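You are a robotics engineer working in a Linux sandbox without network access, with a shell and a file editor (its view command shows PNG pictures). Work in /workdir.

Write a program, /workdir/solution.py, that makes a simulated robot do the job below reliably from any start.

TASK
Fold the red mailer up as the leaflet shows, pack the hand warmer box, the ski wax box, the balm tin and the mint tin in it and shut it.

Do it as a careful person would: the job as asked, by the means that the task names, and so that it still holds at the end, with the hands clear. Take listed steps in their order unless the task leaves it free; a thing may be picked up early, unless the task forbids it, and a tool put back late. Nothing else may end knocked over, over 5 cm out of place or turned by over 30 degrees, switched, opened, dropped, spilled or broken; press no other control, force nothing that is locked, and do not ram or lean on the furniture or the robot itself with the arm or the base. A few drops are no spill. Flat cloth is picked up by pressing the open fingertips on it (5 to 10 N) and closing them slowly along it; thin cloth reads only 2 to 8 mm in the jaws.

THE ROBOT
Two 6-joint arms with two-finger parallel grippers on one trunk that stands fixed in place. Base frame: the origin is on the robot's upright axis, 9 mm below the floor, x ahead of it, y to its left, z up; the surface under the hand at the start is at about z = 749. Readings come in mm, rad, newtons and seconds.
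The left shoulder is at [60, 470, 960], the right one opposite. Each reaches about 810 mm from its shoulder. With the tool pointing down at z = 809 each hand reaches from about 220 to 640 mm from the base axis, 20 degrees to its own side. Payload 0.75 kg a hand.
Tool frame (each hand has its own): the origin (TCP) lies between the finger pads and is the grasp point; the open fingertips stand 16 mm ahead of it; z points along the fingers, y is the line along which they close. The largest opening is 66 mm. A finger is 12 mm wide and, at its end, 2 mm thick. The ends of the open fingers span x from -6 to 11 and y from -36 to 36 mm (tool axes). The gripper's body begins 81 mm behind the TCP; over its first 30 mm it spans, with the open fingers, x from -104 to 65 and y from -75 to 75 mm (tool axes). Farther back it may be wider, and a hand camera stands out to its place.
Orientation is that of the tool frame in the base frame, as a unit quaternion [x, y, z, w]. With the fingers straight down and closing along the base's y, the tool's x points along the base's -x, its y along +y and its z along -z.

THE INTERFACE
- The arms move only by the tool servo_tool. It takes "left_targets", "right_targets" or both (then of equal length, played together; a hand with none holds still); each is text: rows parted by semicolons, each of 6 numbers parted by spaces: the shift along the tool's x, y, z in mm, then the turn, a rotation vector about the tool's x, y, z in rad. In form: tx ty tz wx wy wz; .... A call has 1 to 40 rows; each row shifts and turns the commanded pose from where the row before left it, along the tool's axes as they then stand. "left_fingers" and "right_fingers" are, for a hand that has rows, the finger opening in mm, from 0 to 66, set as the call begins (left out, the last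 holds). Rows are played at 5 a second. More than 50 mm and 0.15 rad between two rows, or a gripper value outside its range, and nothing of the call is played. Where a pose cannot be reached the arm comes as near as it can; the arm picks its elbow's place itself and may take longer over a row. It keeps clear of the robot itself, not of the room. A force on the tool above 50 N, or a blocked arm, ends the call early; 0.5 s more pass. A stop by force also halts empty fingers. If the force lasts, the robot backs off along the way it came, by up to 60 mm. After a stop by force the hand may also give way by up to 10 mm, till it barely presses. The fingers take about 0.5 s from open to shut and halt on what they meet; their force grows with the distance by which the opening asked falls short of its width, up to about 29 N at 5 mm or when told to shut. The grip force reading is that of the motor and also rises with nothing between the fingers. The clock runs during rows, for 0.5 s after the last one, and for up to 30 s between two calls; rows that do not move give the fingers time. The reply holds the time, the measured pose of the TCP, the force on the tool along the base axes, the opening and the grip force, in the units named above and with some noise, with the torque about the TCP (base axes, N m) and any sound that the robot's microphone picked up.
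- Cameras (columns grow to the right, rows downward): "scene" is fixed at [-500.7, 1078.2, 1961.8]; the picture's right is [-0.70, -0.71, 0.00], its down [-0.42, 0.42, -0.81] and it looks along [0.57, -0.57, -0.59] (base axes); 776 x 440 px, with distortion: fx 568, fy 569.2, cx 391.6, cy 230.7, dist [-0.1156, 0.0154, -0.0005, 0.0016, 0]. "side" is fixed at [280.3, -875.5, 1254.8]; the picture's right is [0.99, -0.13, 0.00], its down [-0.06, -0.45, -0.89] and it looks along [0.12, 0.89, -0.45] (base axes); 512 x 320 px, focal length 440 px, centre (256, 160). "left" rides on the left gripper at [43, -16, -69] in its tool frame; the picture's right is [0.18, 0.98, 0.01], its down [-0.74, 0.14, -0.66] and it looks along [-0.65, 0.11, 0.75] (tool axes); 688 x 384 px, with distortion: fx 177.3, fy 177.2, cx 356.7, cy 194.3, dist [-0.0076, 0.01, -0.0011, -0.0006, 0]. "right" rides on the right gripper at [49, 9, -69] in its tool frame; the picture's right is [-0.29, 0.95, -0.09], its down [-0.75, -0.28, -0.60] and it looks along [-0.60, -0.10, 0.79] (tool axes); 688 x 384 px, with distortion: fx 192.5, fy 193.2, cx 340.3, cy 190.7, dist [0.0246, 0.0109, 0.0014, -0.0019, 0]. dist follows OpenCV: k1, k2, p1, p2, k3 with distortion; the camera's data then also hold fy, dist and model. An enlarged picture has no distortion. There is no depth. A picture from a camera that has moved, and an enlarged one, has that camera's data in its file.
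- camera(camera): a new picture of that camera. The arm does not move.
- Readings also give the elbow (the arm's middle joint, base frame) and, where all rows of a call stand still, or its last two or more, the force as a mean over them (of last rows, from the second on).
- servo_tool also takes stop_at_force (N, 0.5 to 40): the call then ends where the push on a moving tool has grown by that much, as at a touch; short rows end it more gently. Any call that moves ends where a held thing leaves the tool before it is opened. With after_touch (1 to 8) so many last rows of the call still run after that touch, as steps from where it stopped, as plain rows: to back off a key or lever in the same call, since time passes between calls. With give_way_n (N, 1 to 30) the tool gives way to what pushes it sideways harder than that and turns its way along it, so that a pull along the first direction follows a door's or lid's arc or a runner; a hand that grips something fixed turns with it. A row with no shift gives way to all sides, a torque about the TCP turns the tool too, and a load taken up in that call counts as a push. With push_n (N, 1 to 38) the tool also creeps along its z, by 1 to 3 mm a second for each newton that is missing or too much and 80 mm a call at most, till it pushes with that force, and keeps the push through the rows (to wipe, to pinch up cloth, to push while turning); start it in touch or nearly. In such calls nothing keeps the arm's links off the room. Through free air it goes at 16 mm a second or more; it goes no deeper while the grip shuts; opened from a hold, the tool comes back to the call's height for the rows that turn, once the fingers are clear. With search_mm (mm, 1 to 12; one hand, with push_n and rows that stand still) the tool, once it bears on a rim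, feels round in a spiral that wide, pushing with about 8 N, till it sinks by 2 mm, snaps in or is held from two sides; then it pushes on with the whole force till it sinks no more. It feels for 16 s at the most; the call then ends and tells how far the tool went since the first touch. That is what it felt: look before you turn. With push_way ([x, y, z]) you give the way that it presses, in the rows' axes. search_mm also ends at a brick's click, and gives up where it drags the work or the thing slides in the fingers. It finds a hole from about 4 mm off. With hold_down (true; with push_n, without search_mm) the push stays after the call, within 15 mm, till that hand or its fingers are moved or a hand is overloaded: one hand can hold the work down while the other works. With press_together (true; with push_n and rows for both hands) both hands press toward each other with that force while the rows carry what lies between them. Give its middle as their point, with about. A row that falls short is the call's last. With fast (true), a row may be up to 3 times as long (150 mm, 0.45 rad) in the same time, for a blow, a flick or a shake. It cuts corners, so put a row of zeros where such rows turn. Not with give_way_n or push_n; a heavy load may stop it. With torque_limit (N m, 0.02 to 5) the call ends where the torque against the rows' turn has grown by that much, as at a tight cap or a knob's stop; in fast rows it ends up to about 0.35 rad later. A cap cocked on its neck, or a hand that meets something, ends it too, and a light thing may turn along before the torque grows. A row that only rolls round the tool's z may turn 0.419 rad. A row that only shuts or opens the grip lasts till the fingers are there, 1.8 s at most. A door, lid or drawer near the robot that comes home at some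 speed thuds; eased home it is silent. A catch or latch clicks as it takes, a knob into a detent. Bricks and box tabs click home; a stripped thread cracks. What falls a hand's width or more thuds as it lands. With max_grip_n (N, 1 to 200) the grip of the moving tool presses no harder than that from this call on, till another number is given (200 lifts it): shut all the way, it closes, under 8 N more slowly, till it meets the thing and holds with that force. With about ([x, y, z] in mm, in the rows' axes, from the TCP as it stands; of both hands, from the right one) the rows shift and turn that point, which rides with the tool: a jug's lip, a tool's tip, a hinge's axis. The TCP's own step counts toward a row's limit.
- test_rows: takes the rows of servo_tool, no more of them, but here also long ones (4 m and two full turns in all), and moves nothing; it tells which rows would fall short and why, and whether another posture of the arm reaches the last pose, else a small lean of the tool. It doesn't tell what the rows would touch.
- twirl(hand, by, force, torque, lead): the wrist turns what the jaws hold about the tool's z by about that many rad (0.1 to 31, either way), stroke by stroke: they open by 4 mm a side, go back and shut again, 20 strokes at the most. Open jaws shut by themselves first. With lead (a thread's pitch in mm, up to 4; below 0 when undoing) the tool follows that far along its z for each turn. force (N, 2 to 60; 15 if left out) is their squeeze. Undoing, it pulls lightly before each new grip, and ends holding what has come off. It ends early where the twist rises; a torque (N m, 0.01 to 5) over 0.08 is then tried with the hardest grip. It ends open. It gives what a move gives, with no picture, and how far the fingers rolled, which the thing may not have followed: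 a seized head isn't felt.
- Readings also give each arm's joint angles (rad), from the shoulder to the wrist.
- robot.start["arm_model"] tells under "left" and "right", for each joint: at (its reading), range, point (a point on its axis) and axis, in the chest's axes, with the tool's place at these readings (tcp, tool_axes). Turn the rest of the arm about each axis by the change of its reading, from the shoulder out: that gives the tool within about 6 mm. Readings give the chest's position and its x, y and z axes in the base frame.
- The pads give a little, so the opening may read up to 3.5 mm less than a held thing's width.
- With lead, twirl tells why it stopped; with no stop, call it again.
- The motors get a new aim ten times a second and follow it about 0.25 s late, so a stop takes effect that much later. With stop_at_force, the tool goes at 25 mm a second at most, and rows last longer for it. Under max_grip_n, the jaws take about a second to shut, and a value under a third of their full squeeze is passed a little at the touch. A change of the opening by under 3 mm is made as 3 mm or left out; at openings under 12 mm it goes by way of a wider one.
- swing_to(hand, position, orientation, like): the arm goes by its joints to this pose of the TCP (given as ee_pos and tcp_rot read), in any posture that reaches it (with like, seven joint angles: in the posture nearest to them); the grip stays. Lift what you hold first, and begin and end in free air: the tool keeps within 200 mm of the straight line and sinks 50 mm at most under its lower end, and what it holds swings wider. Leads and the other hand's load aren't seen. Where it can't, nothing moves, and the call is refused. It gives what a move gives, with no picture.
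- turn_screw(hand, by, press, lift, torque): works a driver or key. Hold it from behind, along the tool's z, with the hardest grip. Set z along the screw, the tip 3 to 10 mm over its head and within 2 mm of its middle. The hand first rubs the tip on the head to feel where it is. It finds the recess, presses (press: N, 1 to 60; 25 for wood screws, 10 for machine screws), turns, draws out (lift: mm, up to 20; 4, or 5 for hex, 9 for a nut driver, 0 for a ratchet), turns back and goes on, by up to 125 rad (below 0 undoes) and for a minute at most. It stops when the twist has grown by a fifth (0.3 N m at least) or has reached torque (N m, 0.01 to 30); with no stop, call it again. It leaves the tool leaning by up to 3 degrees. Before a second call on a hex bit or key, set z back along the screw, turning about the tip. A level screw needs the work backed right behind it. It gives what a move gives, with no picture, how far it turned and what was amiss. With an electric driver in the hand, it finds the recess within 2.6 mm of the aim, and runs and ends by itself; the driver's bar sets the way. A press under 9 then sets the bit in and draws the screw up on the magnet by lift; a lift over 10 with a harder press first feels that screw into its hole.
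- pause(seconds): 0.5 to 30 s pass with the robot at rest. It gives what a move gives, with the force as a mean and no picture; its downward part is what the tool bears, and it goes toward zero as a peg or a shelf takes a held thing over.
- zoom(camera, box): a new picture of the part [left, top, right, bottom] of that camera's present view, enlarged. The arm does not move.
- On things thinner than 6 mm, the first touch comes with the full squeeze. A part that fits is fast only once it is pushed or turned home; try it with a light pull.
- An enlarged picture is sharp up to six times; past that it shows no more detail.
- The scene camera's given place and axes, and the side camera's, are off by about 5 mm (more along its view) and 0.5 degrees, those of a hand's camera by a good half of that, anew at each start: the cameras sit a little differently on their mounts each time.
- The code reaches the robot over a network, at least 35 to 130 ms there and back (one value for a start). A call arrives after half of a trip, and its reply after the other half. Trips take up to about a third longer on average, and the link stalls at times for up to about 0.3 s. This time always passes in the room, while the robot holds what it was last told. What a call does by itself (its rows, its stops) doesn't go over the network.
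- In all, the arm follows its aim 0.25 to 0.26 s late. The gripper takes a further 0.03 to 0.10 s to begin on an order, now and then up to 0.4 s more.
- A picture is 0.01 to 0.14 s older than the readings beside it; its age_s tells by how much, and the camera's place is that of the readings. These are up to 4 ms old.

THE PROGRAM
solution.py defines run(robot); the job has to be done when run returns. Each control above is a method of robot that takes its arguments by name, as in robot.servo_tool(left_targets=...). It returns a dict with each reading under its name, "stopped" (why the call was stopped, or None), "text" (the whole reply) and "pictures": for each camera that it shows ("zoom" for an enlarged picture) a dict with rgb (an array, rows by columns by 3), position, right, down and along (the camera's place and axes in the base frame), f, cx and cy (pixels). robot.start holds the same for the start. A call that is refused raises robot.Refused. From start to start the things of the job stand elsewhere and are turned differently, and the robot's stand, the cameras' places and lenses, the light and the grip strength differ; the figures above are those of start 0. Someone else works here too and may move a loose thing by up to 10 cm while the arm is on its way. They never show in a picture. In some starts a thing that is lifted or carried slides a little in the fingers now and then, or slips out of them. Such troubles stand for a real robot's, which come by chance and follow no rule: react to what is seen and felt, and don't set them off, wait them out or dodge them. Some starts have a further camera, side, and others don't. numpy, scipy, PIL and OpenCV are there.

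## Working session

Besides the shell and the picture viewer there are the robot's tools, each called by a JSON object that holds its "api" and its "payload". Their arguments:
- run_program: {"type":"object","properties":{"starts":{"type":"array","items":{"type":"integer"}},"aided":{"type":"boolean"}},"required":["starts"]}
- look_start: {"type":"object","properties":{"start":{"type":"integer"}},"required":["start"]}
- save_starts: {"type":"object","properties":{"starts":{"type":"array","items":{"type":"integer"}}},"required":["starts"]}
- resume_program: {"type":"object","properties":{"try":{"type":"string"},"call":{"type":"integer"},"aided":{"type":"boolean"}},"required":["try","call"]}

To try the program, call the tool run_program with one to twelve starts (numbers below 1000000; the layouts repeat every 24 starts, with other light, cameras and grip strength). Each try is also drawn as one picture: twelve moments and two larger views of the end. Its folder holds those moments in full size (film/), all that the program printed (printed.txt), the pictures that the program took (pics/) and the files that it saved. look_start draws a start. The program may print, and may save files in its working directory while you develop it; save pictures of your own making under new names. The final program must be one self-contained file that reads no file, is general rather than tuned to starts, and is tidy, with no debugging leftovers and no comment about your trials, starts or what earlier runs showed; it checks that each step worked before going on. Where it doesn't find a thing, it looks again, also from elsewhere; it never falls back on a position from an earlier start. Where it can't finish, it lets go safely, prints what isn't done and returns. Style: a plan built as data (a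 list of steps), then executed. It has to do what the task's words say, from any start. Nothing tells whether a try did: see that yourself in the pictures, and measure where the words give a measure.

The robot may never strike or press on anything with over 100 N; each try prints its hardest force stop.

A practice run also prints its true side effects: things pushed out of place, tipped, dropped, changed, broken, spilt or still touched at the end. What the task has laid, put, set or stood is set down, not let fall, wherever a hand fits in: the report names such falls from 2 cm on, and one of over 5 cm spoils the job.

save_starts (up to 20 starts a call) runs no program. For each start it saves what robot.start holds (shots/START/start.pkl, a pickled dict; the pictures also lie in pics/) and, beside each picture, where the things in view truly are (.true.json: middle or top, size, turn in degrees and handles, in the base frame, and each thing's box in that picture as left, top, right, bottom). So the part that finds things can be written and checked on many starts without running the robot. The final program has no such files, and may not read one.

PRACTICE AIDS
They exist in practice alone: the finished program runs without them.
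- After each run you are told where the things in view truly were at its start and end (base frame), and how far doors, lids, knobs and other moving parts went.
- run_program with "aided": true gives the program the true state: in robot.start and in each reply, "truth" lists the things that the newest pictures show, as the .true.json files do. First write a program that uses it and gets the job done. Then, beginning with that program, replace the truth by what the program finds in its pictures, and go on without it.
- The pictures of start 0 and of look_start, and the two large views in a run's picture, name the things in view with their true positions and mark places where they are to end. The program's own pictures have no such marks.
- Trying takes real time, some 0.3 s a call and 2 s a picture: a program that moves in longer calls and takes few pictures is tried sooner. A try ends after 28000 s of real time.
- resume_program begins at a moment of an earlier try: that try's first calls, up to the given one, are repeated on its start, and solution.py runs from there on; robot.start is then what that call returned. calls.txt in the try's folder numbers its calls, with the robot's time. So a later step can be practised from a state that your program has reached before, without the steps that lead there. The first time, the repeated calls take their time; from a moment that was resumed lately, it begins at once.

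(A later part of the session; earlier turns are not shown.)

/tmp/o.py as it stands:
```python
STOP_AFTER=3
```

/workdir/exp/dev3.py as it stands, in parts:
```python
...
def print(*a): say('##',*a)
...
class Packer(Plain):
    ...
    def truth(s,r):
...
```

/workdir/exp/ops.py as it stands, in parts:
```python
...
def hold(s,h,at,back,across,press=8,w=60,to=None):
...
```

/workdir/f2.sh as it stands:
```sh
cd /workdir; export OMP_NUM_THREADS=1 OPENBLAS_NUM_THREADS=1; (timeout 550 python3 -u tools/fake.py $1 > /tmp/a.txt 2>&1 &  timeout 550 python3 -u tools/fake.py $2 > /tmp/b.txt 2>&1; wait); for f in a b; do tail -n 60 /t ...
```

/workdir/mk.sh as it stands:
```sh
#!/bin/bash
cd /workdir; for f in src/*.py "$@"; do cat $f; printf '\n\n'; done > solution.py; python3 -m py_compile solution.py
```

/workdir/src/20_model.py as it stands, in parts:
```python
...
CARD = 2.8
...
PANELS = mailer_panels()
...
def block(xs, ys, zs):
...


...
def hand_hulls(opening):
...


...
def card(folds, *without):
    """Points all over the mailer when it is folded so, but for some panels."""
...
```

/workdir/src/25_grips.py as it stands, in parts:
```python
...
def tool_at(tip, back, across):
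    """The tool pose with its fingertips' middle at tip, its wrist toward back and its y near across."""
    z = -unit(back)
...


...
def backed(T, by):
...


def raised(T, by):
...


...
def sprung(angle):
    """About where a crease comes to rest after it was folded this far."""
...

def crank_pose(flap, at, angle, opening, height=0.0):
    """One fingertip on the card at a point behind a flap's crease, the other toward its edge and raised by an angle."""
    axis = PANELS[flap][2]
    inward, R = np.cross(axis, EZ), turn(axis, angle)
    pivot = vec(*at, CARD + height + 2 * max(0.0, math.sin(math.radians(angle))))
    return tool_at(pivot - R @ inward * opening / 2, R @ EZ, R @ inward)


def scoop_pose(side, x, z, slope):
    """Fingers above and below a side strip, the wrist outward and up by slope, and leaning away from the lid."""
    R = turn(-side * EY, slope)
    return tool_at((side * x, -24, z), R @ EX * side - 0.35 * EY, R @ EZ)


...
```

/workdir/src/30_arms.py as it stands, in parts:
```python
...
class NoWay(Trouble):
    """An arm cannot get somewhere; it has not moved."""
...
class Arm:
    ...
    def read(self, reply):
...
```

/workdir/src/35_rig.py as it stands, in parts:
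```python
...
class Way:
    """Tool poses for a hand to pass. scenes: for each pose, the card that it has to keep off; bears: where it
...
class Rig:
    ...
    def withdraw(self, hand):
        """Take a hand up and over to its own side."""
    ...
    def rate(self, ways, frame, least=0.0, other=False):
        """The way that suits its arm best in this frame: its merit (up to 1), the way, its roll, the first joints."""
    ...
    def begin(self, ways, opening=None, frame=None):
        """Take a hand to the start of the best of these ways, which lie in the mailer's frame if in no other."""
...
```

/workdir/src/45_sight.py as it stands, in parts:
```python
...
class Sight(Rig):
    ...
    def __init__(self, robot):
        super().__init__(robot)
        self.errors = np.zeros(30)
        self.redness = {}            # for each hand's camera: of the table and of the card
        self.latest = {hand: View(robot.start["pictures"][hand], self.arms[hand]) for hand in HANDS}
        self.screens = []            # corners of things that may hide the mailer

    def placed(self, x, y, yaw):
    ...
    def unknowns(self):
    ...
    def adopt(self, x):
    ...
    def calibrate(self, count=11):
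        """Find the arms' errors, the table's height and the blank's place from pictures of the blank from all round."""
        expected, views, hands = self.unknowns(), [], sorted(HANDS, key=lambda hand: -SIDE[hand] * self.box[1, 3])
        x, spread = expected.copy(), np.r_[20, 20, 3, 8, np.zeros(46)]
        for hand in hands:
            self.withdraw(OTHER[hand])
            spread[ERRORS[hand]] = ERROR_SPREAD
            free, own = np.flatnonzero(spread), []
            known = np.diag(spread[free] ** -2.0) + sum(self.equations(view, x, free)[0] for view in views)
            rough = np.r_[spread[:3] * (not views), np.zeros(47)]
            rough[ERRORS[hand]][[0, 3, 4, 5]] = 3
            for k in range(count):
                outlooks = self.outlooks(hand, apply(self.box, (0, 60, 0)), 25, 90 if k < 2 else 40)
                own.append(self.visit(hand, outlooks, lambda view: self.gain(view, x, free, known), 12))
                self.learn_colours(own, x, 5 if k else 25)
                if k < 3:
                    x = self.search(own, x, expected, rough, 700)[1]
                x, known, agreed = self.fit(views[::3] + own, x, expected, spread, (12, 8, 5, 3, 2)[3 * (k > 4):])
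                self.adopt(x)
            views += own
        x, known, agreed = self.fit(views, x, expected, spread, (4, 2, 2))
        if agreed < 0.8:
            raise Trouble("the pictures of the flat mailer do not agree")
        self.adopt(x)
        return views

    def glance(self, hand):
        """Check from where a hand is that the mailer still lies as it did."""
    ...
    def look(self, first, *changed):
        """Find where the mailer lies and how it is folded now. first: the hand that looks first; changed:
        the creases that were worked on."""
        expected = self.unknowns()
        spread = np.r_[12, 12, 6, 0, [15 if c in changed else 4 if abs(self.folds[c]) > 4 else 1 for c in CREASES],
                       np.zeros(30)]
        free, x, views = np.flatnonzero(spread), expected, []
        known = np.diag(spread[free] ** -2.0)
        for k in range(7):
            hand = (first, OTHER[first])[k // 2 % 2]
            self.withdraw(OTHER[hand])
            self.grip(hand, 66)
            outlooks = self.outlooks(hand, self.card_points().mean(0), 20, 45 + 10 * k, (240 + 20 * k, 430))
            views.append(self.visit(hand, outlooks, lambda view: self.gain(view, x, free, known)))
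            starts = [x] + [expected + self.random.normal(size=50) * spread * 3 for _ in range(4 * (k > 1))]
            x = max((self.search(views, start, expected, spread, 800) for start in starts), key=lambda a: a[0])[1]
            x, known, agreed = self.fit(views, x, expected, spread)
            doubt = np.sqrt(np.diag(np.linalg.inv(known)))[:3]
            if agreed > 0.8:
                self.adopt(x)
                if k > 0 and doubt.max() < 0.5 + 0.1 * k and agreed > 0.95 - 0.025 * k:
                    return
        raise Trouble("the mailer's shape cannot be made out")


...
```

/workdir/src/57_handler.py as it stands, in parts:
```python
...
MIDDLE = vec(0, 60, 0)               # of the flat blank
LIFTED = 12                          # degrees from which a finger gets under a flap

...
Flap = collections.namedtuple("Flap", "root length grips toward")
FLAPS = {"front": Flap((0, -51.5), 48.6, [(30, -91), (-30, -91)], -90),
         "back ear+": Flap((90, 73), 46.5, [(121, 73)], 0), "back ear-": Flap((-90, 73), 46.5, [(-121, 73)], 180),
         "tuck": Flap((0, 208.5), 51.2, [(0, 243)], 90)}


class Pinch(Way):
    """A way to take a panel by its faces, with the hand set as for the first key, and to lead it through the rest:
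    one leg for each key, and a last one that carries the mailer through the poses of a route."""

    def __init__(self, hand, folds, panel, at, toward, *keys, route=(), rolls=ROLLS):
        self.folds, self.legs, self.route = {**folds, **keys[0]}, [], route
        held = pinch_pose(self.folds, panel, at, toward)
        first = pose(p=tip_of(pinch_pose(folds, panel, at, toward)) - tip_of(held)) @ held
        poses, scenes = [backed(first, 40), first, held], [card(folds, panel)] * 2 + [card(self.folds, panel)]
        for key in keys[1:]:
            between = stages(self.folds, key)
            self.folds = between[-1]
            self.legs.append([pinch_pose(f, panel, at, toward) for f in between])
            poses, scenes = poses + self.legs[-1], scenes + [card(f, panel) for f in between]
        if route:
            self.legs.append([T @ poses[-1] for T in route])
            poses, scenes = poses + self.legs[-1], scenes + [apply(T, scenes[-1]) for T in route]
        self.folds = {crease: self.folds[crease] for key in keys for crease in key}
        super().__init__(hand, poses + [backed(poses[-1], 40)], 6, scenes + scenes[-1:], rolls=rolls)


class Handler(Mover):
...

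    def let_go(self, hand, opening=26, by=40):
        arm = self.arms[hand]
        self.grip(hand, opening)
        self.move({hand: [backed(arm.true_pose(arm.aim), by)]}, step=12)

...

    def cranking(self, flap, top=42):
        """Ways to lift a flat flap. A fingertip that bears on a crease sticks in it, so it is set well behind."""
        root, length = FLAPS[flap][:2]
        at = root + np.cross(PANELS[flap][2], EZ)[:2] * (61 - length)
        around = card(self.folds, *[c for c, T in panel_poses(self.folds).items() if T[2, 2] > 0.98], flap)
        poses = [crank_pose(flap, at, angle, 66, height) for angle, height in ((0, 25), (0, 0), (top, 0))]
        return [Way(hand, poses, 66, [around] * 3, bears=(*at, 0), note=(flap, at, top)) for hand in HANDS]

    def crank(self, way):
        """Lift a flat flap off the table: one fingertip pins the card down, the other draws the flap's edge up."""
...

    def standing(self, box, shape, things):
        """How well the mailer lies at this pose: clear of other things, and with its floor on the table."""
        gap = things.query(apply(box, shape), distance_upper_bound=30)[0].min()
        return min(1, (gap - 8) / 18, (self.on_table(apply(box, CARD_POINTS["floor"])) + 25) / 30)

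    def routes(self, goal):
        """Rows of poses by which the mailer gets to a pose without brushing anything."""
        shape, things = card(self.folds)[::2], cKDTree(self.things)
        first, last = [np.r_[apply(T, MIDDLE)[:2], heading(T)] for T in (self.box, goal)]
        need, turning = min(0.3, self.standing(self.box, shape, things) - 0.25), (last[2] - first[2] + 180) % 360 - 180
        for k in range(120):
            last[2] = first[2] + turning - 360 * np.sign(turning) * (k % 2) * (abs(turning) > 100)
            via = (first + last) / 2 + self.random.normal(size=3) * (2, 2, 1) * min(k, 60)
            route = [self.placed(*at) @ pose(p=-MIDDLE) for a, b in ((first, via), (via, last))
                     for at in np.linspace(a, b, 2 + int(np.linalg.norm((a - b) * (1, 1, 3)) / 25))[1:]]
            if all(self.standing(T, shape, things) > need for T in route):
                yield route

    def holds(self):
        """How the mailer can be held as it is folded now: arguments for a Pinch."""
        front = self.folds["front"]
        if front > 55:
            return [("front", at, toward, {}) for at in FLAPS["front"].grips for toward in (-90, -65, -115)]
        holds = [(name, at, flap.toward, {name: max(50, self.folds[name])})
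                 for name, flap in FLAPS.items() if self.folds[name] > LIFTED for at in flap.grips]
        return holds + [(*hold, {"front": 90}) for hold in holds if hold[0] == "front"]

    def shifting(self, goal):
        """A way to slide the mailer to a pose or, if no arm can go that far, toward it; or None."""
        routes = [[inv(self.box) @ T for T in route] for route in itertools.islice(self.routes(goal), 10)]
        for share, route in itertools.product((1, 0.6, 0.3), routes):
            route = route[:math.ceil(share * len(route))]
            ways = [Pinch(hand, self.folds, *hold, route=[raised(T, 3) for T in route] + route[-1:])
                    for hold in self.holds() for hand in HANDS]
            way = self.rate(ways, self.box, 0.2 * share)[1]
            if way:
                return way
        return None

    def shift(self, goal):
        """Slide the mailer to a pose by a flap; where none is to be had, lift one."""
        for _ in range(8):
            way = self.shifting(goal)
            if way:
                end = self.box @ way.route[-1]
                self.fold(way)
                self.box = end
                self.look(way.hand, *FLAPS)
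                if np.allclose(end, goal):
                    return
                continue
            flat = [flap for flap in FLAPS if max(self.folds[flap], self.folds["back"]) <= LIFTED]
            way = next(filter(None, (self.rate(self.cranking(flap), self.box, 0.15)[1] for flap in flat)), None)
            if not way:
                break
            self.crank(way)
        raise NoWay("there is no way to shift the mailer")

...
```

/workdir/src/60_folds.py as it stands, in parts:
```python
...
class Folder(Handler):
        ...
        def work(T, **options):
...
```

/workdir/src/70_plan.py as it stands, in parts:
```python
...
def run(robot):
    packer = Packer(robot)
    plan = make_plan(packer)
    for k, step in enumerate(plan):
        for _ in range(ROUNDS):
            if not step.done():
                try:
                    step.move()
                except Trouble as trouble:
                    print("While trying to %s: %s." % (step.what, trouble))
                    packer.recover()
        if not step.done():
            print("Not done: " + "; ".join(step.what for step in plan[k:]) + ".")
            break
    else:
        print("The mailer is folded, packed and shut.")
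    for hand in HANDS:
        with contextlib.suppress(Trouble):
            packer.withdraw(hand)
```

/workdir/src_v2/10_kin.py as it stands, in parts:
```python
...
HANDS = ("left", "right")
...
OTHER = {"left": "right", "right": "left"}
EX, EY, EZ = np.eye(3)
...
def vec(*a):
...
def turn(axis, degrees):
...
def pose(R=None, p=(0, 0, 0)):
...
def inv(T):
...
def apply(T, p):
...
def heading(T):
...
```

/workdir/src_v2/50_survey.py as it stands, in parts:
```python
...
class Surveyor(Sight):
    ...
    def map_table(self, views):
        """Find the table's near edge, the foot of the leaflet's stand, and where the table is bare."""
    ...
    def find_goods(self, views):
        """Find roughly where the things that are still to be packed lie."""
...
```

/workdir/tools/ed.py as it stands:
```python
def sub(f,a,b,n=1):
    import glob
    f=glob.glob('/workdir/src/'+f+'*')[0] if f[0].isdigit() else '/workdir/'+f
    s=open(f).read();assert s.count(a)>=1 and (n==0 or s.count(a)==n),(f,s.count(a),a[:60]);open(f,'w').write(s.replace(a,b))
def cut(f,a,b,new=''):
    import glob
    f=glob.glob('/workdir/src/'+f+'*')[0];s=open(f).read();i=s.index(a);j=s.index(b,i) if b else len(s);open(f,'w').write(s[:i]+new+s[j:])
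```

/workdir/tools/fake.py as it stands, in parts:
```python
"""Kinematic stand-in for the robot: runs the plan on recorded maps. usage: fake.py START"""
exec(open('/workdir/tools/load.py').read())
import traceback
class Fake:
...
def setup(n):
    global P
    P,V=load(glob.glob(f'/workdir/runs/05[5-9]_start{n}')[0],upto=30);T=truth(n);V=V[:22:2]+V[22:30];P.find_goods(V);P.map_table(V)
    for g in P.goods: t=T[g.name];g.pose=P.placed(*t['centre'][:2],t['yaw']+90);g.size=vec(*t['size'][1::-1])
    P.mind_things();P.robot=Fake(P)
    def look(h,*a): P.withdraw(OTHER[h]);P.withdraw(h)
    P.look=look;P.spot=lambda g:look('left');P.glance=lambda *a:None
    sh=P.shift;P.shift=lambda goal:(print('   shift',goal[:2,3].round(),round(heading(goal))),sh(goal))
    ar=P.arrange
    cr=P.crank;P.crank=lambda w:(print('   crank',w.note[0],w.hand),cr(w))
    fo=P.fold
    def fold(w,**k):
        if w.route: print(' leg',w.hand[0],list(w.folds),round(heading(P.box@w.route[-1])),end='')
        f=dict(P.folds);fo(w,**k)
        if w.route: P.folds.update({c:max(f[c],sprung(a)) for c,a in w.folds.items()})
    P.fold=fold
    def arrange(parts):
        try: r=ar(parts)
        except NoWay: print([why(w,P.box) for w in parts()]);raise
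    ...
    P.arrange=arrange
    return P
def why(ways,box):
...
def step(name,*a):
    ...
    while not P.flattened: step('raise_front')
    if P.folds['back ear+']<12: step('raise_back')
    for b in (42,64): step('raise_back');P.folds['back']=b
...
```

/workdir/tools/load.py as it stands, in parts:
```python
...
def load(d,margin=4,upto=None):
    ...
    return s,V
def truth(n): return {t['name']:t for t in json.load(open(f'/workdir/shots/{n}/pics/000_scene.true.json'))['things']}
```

```bash
cd /workdir && python3 - <<'E'
exec(open('/workdir/tools/ed.py').read())
cut('57','    def routes(self','    def holds','''    def routes(self, goal, sense):
        """Rows of poses by which the mailer gets to a pose without brushing anything, turning in this sense."""
        shape, things = card(self.folds)[::2], cKDTree(self.things)
        first, last = [np.r_[apply(T, MIDDLE)[:2], heading(T)] for T in (self.box, goal)]
        last[2] = first[2] + sense * ((sense * (last[2] - first[2]) + 30) % 360 - 30)
        need = min(0.3, self.standing(self.box, shape, things) - 0.25)
        for k in range(120):
            via = (first + last) / 2 + self.random.normal(size=3) * (8, 8, 2) * min(k, 12)
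            route = [self.placed(*at) @ pose(p=-MIDDLE) for a, b in ((first, via), (via, last))
                     for at in np.linspace(a, b, 2 + int(np.linalg.norm((a - b) * (1, 1, 3)) / 25))[1:]]
            if all(self.standing(T, shape, things) > need for T in route):
                yield route

''')
sub('57','def shifting(self, goal):','def shifting(self, goal, sense):')
sub('57','self.routes(goal)','self.routes(goal, sense)')
cut('57','        for _ in range(8):\n            way = self.shifting','        raise NoWay("there is no way to shift','''        sense = math.copysign(1, heading(inv(self.box) @ goal))
        for _ in range(12):
            way = self.shifting(goal, sense)
            if way:
                end = self.box @ way.route[-1]
                self.fold(way)
                self.box = end
                self.look(way.hand, *way.folds)
                if np.allclose(end, goal):
                    return
                continue
            flat = [flap for flap in FLAPS if max(self.folds[flap], self.folds["back"]) <= LIFTED]
            way = next(filter(None, (self.rate(self.cranking(flap), self.box, 0.15)[1] for flap in flat)), None)
            if way:
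                self.crank(way)
            else:
                sense = -sense
''')
sub('tools/fake.py','''    P,V=load(glob.glob(f'/workdir/runs/05[5-9]_start{n}')[0],upto=30);T=truth(n);V=V[:22:2]+V[22:30];P.find_goods(V);P.map_table(V)
''','''    rec=sorted(glob.glob(f'/workdir/runs/05[5-9]_start{n}')+glob.glob(f'/workdir/runs/0[6-9]?_start{n}'));T=truth(n)
    if rec: P,V=load(rec[0],upto=30);V=V[:22:2]+V[22:30];P.find_goods(V);P.map_table(V)
    else:
        P,V=load('/workdir/runs/055_start17',upto=30);m=T['red mailer'];P.box=P.placed(*m['centre'][:2],m['yaw']);P.edge=P.placed(min(240,*[T[g.name]['centre'][0]-50 for g in P.goods]),0,0);P.unsure=cKDTree([(0,0,0)])
        l=T['leaflet'];foot=P.placed(*l['centre'][:2],l['yaw']+90)@pose(p=(-72,-228,0));board=block((0,),range(-10,471,16),range(0,300,18));P.stand=apply(foot,np.vstack([board+0.5*board[:,2:]*EX,block(range(0,220,10),(-10,),(3,))]))
''')
sub('tools/fake.py','''    if P.folds['back ear+']<12''','''    if len(sys.argv)>2: sys.exit()
    if P.folds['back ear+']<12''')
E
cat > f24.sh <<'E'
cd /workdir; export OMP_NUM_THREADS=1 OPENBLAS_NUM_THREADS=1; mkdir -p /tmp/f; echo ${2:-$(seq 0 23)} | tr ' ' '\n' | xargs -P2 -I{} sh -c "timeout 400 python3 -u tools/fake.py {} $1 > /tmp/f/{}.txt 2>&1"; for n in ${2:-$(seq 0 23)}; do echo -n "$n: "; grep -v '^\[array\|^clear_table .. ok' /tmp/f/$n.txt | tr '\n' ';' | sed 's/raise_front \[\] ok//g; s/  */ /g; s/back ear/be/g' | tr -d "'[]" | cut -c1-330; done
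E
chmod +x f24.sh; ./f24.sh x
```

```text
0: Traceback (most recent call last):; File "/workdir/tools/fake.py", line 69, in <module>; setup(int(sys.argv1)); ~~~~~^^^^^^^^^^^^^^^^^^; File "/workdir/tools/fake.py", line 35, in setup; l=Tleaflet;foot=P.placed(*lcentre:2,lyaw+90)@pose(p=(-72,-228,0));board=block((0,),range(-10,471,16),range(0,300,18));P.stand=apply(foot,np.vst
1: Traceback (most recent call last):; File "/workdir/tools/fake.py", line 69, in <module>; setup(int(sys.argv1)); ~~~~~^^^^^^^^^^^^^^^^^^; File "/workdir/tools/fake.py", line 35, in setup; l=Tleaflet;foot=P.placed(*lcentre:2,lyaw+90)@pose(p=(-72,-228,0));board=block((0,),range(-10,471,16),range(0,300,18));P.stand=apply(foot,np.vst
2: Traceback (most recent call last):; File "/workdir/tools/fake.py", line 69, in <module>; setup(int(sys.argv1)); ~~~~~^^^^^^^^^^^^^^^^^^; File "/workdir/tools/fake.py", line 35, in setup; l=Tleaflet;foot=P.placed(*lcentre:2,lyaw+90)@pose(p=(-72,-228,0));board=block((0,),range(-10,471,16),range(0,300,18));P.stand=apply(foot,np.vst
3:  shift 376. -88. -99; crank be+ left; leg l be+ 141 leg l be+ -171 leg r be+ -123 leg r be+ -998. crank front right; t=155 cpu=2; shift 433. -27. -110; leg r be+ -1105. t=190 cpu=4;
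4: Traceback (most recent call last):; File "/workdir/tools/fake.py", line 69, in <module>; setup(int(sys.argv1)); ~~~~~^^^^^^^^^^^^^^^^^^; File "/workdir/tools/fake.py", line 35, in setup; l=Tleaflet;foot=P.placed(*lcentre:2,lyaw+90)@pose(p=(-72,-228,0));board=block((0,),range(-10,471,16),range(0,300,18));P.stand=apply(foot,np.vst
5: Traceback (most recent call last):; File "/workdir/tools/fake.py", line 69, in <module>; setup(int(sys.argv1)); ~~~~~^^^^^^^^^^^^^^^^^^; File "/workdir/tools/fake.py", line 35, in setup; l=Tleaflet;foot=P.placed(*lcentre:2,lyaw+90)@pose(p=(-72,-228,0));board=block((0,),range(-10,471,16),range(0,300,18));P.stand=apply(foot,np.vst
6: Traceback (most recent call last):; File "/workdir/tools/fake.py", line 69, in <module>; setup(int(sys.argv1)); ~~~~~^^^^^^^^^^^^^^^^^^; File "/workdir/tools/fake.py", line 35, in setup; l=Tleaflet;foot=P.placed(*lcentre:2,lyaw+90)@pose(p=(-72,-228,0));board=block((0,),range(-10,471,16),range(0,300,18));P.stand=apply(foot,np.vst
7: Traceback (most recent call last):; File "/workdir/tools/fake.py", line 69, in <module>; setup(int(sys.argv1)); ~~~~~^^^^^^^^^^^^^^^^^^; File "/workdir/tools/fake.py", line 35, in setup; l=Tleaflet;foot=P.placed(*lcentre:2,lyaw+90)@pose(p=(-72,-228,0));board=block((0,),range(-10,471,16),range(0,300,18));P.stand=apply(foot,np.vst
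8:  shift 369. -94. -103; crank be+ right; crank be- right; crank tuck right; leg r tuck -140 leg r tuck -138 leg r tuck -134 leg l be- -124 leg r be+ -1038. crank front right; t=185 cpu=4; shift  432. -156. -95; leg r be+ -955. t=224 cpu=2;
9: Traceback (most recent call last):; File "/workdir/tools/fake.py", line 69, in <module>; setup(int(sys.argv1)); ~~~~~^^^^^^^^^^^^^^^^^^; File "/workdir/tools/fake.py", line 35, in setup; l=Tleaflet;foot=P.placed(*lcentre:2,lyaw+90)@pose(p=(-72,-228,0));board=block((0,),range(-10,471,16),range(0,300,18));P.stand=apply(foot,np.vst
10: Traceback (most recent call last):; File "/workdir/tools/fake.py", line 69, in <module>; setup(int(sys.argv1)); ~~~~~^^^^^^^^^^^^^^^^^^; File "/workdir/tools/fake.py", line 35, in setup; l=Tleaflet;foot=P.placed(*lcentre:2,lyaw+90)@pose(p=(-72,-228,0));board=block((0,),range(-10,471,16),range(0,300,18));P.stand=apply(foot,np.vst
11: Traceback (most recent call last):; File "/workdir/tools/fake.py", line 69, in <module>; setup(int(sys.argv1)); ~~~~~^^^^^^^^^^^^^^^^^^; File "/workdir/tools/fake.py", line 35, in setup; l=Tleaflet;foot=P.placed(*lcentre:2,lyaw+90)@pose(p=(-72,-228,0));board=block((0,),range(-10,471,16),range(0,300,18));P.stand=apply(foot,np.vst
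12:  crank front right; t=52 cpu=0; shift 435. -39. -112; crank be+ right; leg r be+ -1125. t=102 cpu=6;
13: Traceback (most recent call last):; File "/workdir/tools/fake.py", line 69, in <module>; setup(int(sys.argv1)); ~~~~~^^^^^^^^^^^^^^^^^^; File "/workdir/tools/fake.py", line 35, in setup; l=Tleaflet;foot=P.placed(*lcentre:2,lyaw+90)@pose(p=(-72,-228,0));board=block((0,),range(-10,471,16),range(0,300,18));P.stand=apply(foot,np.vst
14:  shift 368. -94. -100;l0 room -13 gap 41@0, l1 room -7 gap 41@0, r0 room -11 gap 38@1, r1 room -13 gap 38@1;raise_front FAIL there is no way to shift the mailer (raise_front, 33), (arrange, 50), (arrange, 181), (<lambda>, 40), (shift, 153);
15: Traceback (most recent call last):; File "/workdir/tools/fake.py", line 69, in <module>; setup(int(sys.argv1)); ~~~~~^^^^^^^^^^^^^^^^^^; File "/workdir/tools/fake.py", line 35, in setup; l=Tleaflet;foot=P.placed(*lcentre:2,lyaw+90)@pose(p=(-72,-228,0));board=block((0,),range(-10,471,16),range(0,300,18));P.stand=apply(foot,np.vst
16:  shift 370. -92. -104;l0 room -13 gap 1@1, l1 room -18 gap -1@1, r0 room -0 gap 8@1, r1 room -4 gap 9@1;raise_front FAIL there is no way to shift the mailer (raise_front, 33), (arrange, 50), (arrange, 181), (<lambda>, 40), (shift, 153);
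17:  crank front right; t=69 cpu=0; shift  416. -109. -133; crank be- right; leg r be- 118 leg r be- 155 leg l front -1338. t=151 cpu=7;
18: Traceback (most recent call last):; File "/workdir/tools/fake.py", line 69, in <module>; setup(int(sys.argv1)); ~~~~~^^^^^^^^^^^^^^^^^^; File "/workdir/tools/fake.py", line 35, in setup; l=Tleaflet;foot=P.placed(*lcentre:2,lyaw+90)@pose(p=(-72,-228,0));board=block((0,),range(-10,471,16),range(0,300,18));P.stand=apply(foot,np.vst
19: Traceback (most recent call last):; File "/workdir/tools/fake.py", line 69, in <module>; setup(int(sys.argv1)); ~~~~~^^^^^^^^^^^^^^^^^^; File "/workdir/tools/fake.py", line 35, in setup; l=Tleaflet;foot=P.placed(*lcentre:2,lyaw+90)@pose(p=(-72,-228,0));board=block((0,),range(-10,471,16),range(0,300,18));P.stand=apply(foot,np.vst
20:  crank front left;raise_front FAIL the left arm cannot follow the move (raise_front, 34), (<lambda>, 42), (crank, 81), (work, 213), (move, 175);
21:  shift 371. -85. -103; crank be+ right; leg l be+ 143 leg r be+ -1038. crank front right; t=99 cpu=1; shift 436. 1. -63; leg r be+ -78 leg r be+ -67 leg r be+ -77 leg r front -635. t=172 cpu=6;
22: Traceback (most recent call last):; File "/workdir/tools/fake.py", line 69, in <module>; setup(int(sys.argv1)); ~~~~~^^^^^^^^^^^^^^^^^^; File "/workdir/tools/fake.py", line 35, in setup; l=Tleaflet;foot=P.placed(*lcentre:2,lyaw+90)@pose(p=(-72,-228,0));board=block((0,),range(-10,471,16),range(0,300,18));P.stand=apply(foot,np.vst
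23: Traceback (most recent call last):; File "/workdir/tools/fake.py", line 69, in <module>; setup(int(sys.argv1)); ~~~~~^^^^^^^^^^^^^^^^^^; File "/workdir/tools/fake.py", line 35, in setup; l=Tleaflet;foot=P.placed(*lcentre:2,lyaw+90)@pose(p=(-72,-228,0));board=block((0,),range(-10,471,16),range(0,300,18));P.stand=apply(foot,np.vst
```

```bash
cd /workdir && python3 - <<'E'
exec(open('/workdir/tools/ed.py').read())
cut('25','def crank_pose','def scoop_pose','''def crank_pose(flap, at, lean, angle, opening, height=0.0):
    """One fingertip on the card at a point behind a flap's crease, the other toward its edge and raised by an angle.
    The hand leans along the crease, and so stands on the fingertips' corners."""
    axis = PANELS[flap][2]
    inward, R = np.cross(axis, EZ), turn(axis, angle)
    pivot = vec(*at, CARD + height + 2 * max(0.0, math.sin(math.radians(angle))))
    R = R @ turn(inward, lean)
    return tool_at(pivot + R @ (5.6 * np.sign(lean) * axis - inward * opening / 2), R @ EZ, R @ inward)


''')
cut('57','FLAPS = {','class Pinch','''FLAPS = {"front": Flap((0, -51.5), 48.6, [(30, -91), (-30, -91)], -90),
         "back ear+": Flap((90, 73), 46.5, [(121, 73)], 0), "back ear-": Flap((-90, 73), 46.5, [(-121, 73)], 180),
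         "front ear+": Flap((90, -73), 46.5, [(121, -73)], 0), "front ear-": Flap((-90, -73), 46.5, [(-121, -73)], 180),
         "tuck": Flap((0, 208.5), 51.2, [(0, 243)], 90)}


''')
sub('57','[backed(first, 40), first, held]','[backed(first, 30), first, held]')
sub('57','[backed(poses[-1], 40)], 6','[backed(poses[-1], 35)], 6')
sub('57','opening=26, by=40','opening=26, by=35')
cut('57','        poses = [crank_pose(flap, at, angle, 66, height)','    def standing','''        stances = [functools.partial(crank_pose, flap, at, lean) for lean in (0, 20, -20)]
        return [Way(hand, [stance(0, 66, 25), stance(0, 66), stance(CRANK, 66), stance(20, 66, 45)], 66, [around] * 4,
                    bears=(*at, 0), note=(flap, stance)) for hand in HANDS for stance in stances]

    def crank(self, way):
        """Lift a flat flap off the table: one fingertip pins the card down, the other draws the flap's edge up."""
        hand, (flap, stance), push = way.hand, way.note, (0, 0, -18)
        arm, least = self.arms[hand], FLAPS[flap].length + 4
        self.withdraw(OTHER[hand])
        self.begin([way])
        self.glance(hand)
        down = stance(self.random.uniform(-2.1, -1.5), arm.width)
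        self.work({hand: [raised(down, 8)]})
        self.work({hand: [down]}, step=3)
        self.work({hand: [down]}, push=push)
        self.work({hand: [down] * 5}, push=push, opening=least, max_grip_n=6)
        if arm.width > least + 1.5:
            self.folds[flap] = sprung(1.25 * CRANK)
            self.work({hand: [stance(s * CRANK, arm.width - 4 * s * s) for s in np.linspace(0.1, 1, 8)]}, push=push)
            self.work({hand: [stance(CRANK, 66)] * 3}, opening=66)
            self.work({hand: [stance(CRANK, 66, 10), way.poses[-1]]})
        else:
            self.work({hand: [raised(down, 25)]})
        self.look(hand, flap)

''')
sub('57','def cranking(self, flap, top=42)','def cranking(self, flap)')
sub('57','LIFTED = 12 ','CRANK = 40                           # degrees by which the hand tips to lift a flat flap\nLIFTED = 12 ')
sub('tools/load.py',"return {t['name']:t for t in json.load(open(f'/workdir/shots/{n}/pics/000_scene.true.json'))['things']}","return {t['name']:t for f in glob.glob(f'/workdir/shots/{n}/pics/*.true.json') for t in json.load(open(f))['things']}")
sub('tools/fake.py',"l=T['leaflet']","l=T.get('leaflet',dict(centre=(680,330),yaw=-90))")
E
python3 -c "
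exec(open('tools/chk.py').read())
for l in (20,-20): print(apply(crank_pose('front',(0,-39),l,0,66),hand_hulls(66)[0][:4]))"
sed -i 's/cut -c1-330/cut -c1-260/' f24.sh; ./f24.sh x
```

```text
[[  0.  -39.    2.8]
 [  0.  -37.2   2.8]
 [-10.5 -39.    6.6]
 [-10.5 -37.2   6.6]]
[[ 10.5 -39.    6.6]
 [ 10.5 -37.2   6.6]
 [  0.  -39.    2.8]
 [  0.  -37.2   2.8]]
0:  crank front right; t=85 cpu=0; shift  415. -135. -92; leg r front -925. t=121 cpu=3;
1:  crank front left; t=74 cpu=0; shift 436. -20. -115; leg r front -1155. t=114 cpu=4;
2:  crank front left; t=84 cpu=0; shift 437. -15. -116; crank be- left; leg l be- -109 leg l be- -115 leg l front -1165. t=163 cpu=7;
3:  shift 393. -26. -96; crank be+ left; leg l be+ -161 leg r be+ -968. crank front right; t=134 cpu=1; shift 427. -16. -110; leg r be+ -1105. t=166 cpu=4;
4:  crank front left; t=52 cpu=0; shift  414. -120. -132; leg l front -174 leg l front -1328. t=108 cpu=3;
5:  crank front right; t=83 cpu=0; shift  413. -112. -133; crank be- left; leg l be- -110 leg l be- -104 leg r front -1338. t=166 cpu=6;
6:  crank front left; t=68 cpu=0; shift 439. -16. -115; crank be+ left; leg r be+ -1155. t=117 cpu=5;
7:  crank front left; t=70 cpu=0; shift 436. -13. -116; crank be+ left; leg r be+ -1165. t=119 cpu=5;
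8:  crank front left; t=63 cpu=0; shift  411. -116. -134; leg l front -158 leg l front -1348. t=121 cpu=5;
9:  shift 393. -36. -97; crank tuck right;l0 room -75 gap 47@2, l1 room -77 gap 47@2, l0 room -50 gap 38@2, l1 room -52 gap 40@2, l0 room -103 gap 43@2, l1 room -105 gap 42@2, r0 room -46 gap 47@2, r1 room -43 gap 47@2, r0 room -81 gap 42@2, r1 room -78 gap 42@2,
10:  crank front left; t=87 cpu=0; shift  415. -139. -92; crank be+ right; leg r be+ -925. t=140 cpu=3;
11:  crank front left; t=51 cpu=0; shift  412. -107. -133; crank be+ left; leg r be+ -1338. t=108 cpu=3;
12:  crank front right; t=52 cpu=0; shift 426. -22. -109; crank be+ right; leg r be+ -1095. t=101 cpu=5;
13:  crank front right; t=63 cpu=0; shift  417. -137. -92; leg r front -925. t=109 cpu=3;
14:  crank front left; t=77 cpu=0; shift  413. -114. -134; crank front ear- left; leg l front ear- -117 leg l front ear- -112 leg l front ear- -120 leg l front -1348. t=173 cpu=6;
15:  crank front right; t=67 cpu=0; shift  415. -134. -92; crank be+ right; leg r be+ -925. t=120 cpu=3;
16:  crank front right; t=68 cpu=0; shift 447. -67. -125; crank be+ right; leg r be+ -1255. t=117 cpu=4;
17:  crank front right; t=69 cpu=0; shift  413. -134. -92; crank be- right; crank front ear- right; leg r be- -31 leg r front -925. t=154 cpu=8;
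18:  crank front right; t=52 cpu=0; shift  413. -107. -132; crank be+ right; leg r be+ -1328. t=105 cpu=3;
19:  crank front right; t=50 cpu=0; shift  414. -134. -92; crank be+ right; leg r be+ -925. t=101 cpu=3;
20:  crank front left; t=51 cpu=0; shift 438. -26. -114; crank be+ left; crank be- left; leg l be- -116 leg l front -1145. t=138 cpu=9;
21:  shift 394. -36. -97; crank be+ right; leg l be+ 145 leg r be+ -978. crank front right; t=97 cpu=1; shift 436. -12. -116; leg r be+ -1165. t=130 cpu=4;
22:  shift 389. -34. -96; crank be+ right; crank be- right; leg r be- 152 crank front right; leg l front -968. t=142 cpu=3; shift 427. -10. -115; leg r be+ -1155. t=178 cpu=4;
23:  crank front left; t=53 cpu=0; shift  414. -134. -92; crank be+ left; leg r be+ -925. t=110 cpu=4;
```

```bash
cd /workdir && python3 - <<'E'
exec(open('/workdir/tools/ed.py').read())
cut('57','        front = self.folds["front"]\n','    def shifting','''        holds = [(name, at, flap.toward + skew, {name: max(50, self.folds[name])}) for name, flap in FLAPS.items()
                 if self.folds[name] > LIFTED for at in flap.grips for skew in (0, 35, -35)]
        by_wall = [hold for hold in holds if hold[0] == "front"]
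        return by_wall if self.folds["front"] > 55 else holds + [(*hold, {"front": 90}) for hold in by_wall]

''')
sub('45','''        expected = self.unknowns()
        spread = np.r_[12,''','''        expected, self.lost = self.unknowns(), True
        spread = np.r_[12,''')
sub('45','''            starts = [x] + [expected + self.random.normal(size=50) * spread * 3 for _ in range(4 * (k > 1))]
''','''            starts = [x, self.seen] + [expected + (self.seen - expected) * self.random.uniform()
                                       + self.random.normal(size=50) * spread * (1 + k * (np.arange(50) < 3))
                                       for _ in range(5 * (k > 1))]
''')
sub('45','''agreed > 0.95 - 0.025 * k:
''','''agreed > 0.95 - 0.025 * k:
                    self.seen, self.lost = x, False
''')
sub('45','''        self.adopt(x)
        return views
''','''        self.adopt(x)
        self.seen = x
        return views
''')
sub('45','''        self.screens = [] ''','''        self.seen = None             # the unknowns as they were last made out
        self.lost = False            # whether the last look failed
        self.screens = [] ''')
sub('70','            if not step.done():\n                try','            if not step.done() and not packer.lost:\n                try')
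sub('70','        if not step.done():\n            print','        if not step.done() or packer.lost:\n            print')
E
./mk.sh exp/dev3.py /tmp/o.py; ./f24.sh x "9 14 16 17 22 3"; cat > w.sh <<'E'
# w.sh RUN START [from-call] : compact log
cd /workdir; for s in $2; do echo == $s; grep -v '^   carry\|^ spot\|  moved\|^   let_go\|^   release' runs/$1_start$s/log.txt | grep -v "${4:-zzzz}" | awk -v c=${3:-0} '{ if (match($0,/ c[0-9]+/) && substr($0,RSTART+2,RLENGTH-2)+0>=c) p=1; if (p||c==0) print }' | sed 's/\[ */[/g; s/  */ /g; s/-0\([ )]\)/0\1/g' | cut -c1-200; done
E
chmod +x w.sh
```

```text
9:  shift 393. -36. -97; crank tuck right;l0 room -75 gap 47@2, l1 room -77 gap 47@2, l0 room -50 gap 38@2, l1 room -52 gap 40@2, l0 room -103 gap 43@2, l1 room -105 gap 42@2, r0 room -46 gap 47@2, r1 room -43 gap 47@2, r0 room -81 gap 42@2, r1 room -78 gap 42@2,
14:  crank front left; t=77 cpu=0; shift  413. -114. -134; crank front ear- left; leg l front ear- -1348. t=134 cpu=6;
16:  crank front right; t=68 cpu=0; shift 447. -67. -125; crank be+ right; leg r be+ -1255. t=117 cpu=7;
17:  crank front right; t=69 cpu=0; shift  413. -134. -92; leg r front -925. t=113 cpu=3;
22:  shift 389. -34. -96; crank be+ right; leg l be+ 154 crank be- right; crank tuck right; leg r tuck -141 leg r be+ -968. crank front right; t=169 cpu=5; shift  415. -118. -132; leg r be+ -1328. t=207 cpu=2;
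3:  shift 393. -26. -96; crank be+ left; leg l be+ -161 leg r be+ -968. crank front right; t=130 cpu=1; shift 427. -20. -109; leg r be+ -1095. t=163 cpu=4;
```

```bash
cd /workdir && cat > /tmp/t.py <<'E'
import sys
exec(open('/workdir/tools/fake.py').read().split("if __name__")[0])
P=setup(9);print(P.unknowns()[:3],truth(9).get('leaflet'));step('clear_table')
for f in FLAPS: print(f,why(P.cranking(f),P.box)[:400])
P.folds['tuck']=22
print(P.standing(P.box,card(P.folds),cKDTree(P.things)),[len(list(P.routes(P.placed(393,-36,-97),s))) for s in (1,-1)])
print(why([Pinch(h,P.folds,*x) for x in P.holds() for h in HANDS],P.box))
E
python3 /tmp/t.py
```

```text
[499. -24.  81.] None
clear_table [] ok t=65 cpu=1
front l0 room -75 gap 47@2, l1 room -77 gap 47@2, l0 room -50 gap 38@2, l1 room -52 gap 40@2, l0 room -103 gap 43@2, l1 room -105 gap 42@2, r0 room -46 gap 47@2, r1 room -43 gap 47@2, r0 room -81 gap 42@2, r1 room -78 gap 42@2, r0 room -12 gap 40@2, r1 room -10 gap 38@2
back ear+ l0 room -18 gap 48@2, l1 room -21 gap 48@2, l0 room 3 gap 38@2, l1 room 2 gap 40@2, l0 room -49 gap 44@2, l1 room -51 gap 35@1, r0 room -52 gap 47@2, r1 room -53 gap 47@2, r0 room -34 gap 38@2, r1 room -35 gap 40@2, r0 room -73 gap 40@2, r1 room -74 gap 38@2
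back ear- l0 room -55 gap 47@2, l1 room -53 gap 47@2, l0 room -86 gap 41@2, l1 room -84 gap 42@2, l0 room -28 gap 40@2, l1 room -26 gap 38@2, r0 room -12 gap 48@2, r1 room -12 gap 47@2, r0 room -31 gap 41@2, r1 room -30 gap 43@2, r0 room 2 gap 40@2, r1 room 3 gap 38@2
front ear+ l0 room -91 gap 16@1, l1 room -93 gap 12@1, l0 room -53 gap 6@1, l1 room -56 gap 6@1, l0 room -125 gap 33@1, l1 room -127 gap 8@1, r0 room -101 gap 49@2, r1 room -103 gap 49@2, r0 room -76 gap 23@2, r1 room -78 gap 23@2, r0 room -128 gap 45@2, r1 room -130 gap 44@2
front ear- l0 room -123 gap 52@2, l1 room -121 gap 52@2, l0 room -158 gap 48@2, l1 room -155 gap 49@2, l0 room -90 gap 43@2, l1 room -88 gap 41@2, r0 room -65 gap 52@2, r1 room -63 gap 51@2, r0 room -92 gap 47@2, r1 room -90 gap 47@2, r0 room -35 gap 43@2, r1 room -33 gap 42@2
tuck l0 room -3 gap 22@1, l1 room -1 gap 23@1, l0 room -27 gap 17@1, l1 room -25 gap 17@1, l0 room 12 gap 27@0, l1 room 12 gap 28@0, r0 room 5 gap 21@0, r1 room 4 gap 22@0, r0 room 18 gap 19@1, r1 room 17 gap 19@1, r0 room -22 gap 25@1, r1 room -25 gap 26@1
-0.239078809694498 [116, 117]
l0 room -106 gap -45@0, l1 room -105 gap -44@0, r0 room -109 gap -47@1, r1 room -108 gap -46@0, l0 room -115 gap -49@0, l1 room -117 gap -51@0, r0 room -104 gap -44@0, r1 room -106 gap -45@0, l0 room -94 gap -39@0, l1 room -93 gap -38@0, r0 room -94 gap -37@0, r1 room -92 gap -38@0
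```

```bash
cd /workdir && python3 - <<'E'
exec(open('/workdir/tools/ed.py').read())
sub('57','''         "tuck": Flap''','''         "wing+": Flap((82, 169), 48.7, [(114, 169)], 0), "wing-": Flap((-82, 169), 48.7, [(-114, 169)], 180),
         "tuck": Flap''')
E
./mk.sh exp/dev3.py /tmp/o.py; ./f24.sh x "9 22"
```

```text
9:  shift 393. -36. -97; crank wing+ left; leg l wing+ 24 leg l wing+ 12 crank front right; leg r front -978. t=143 cpu=3; shift  406. -102. -132; leg r wing+ -1328. t=181 cpu=2;
22:  shift 389. -34. -96; crank be+ right; leg l be+ 154 crank be- right; crank wing+ right; crank wing- right; leg r wing- -178 crank front left; leg l front -968. t=185 cpu=11; shift  403. -121. -90; leg r be+ -905. t=224 cpu=4;
```

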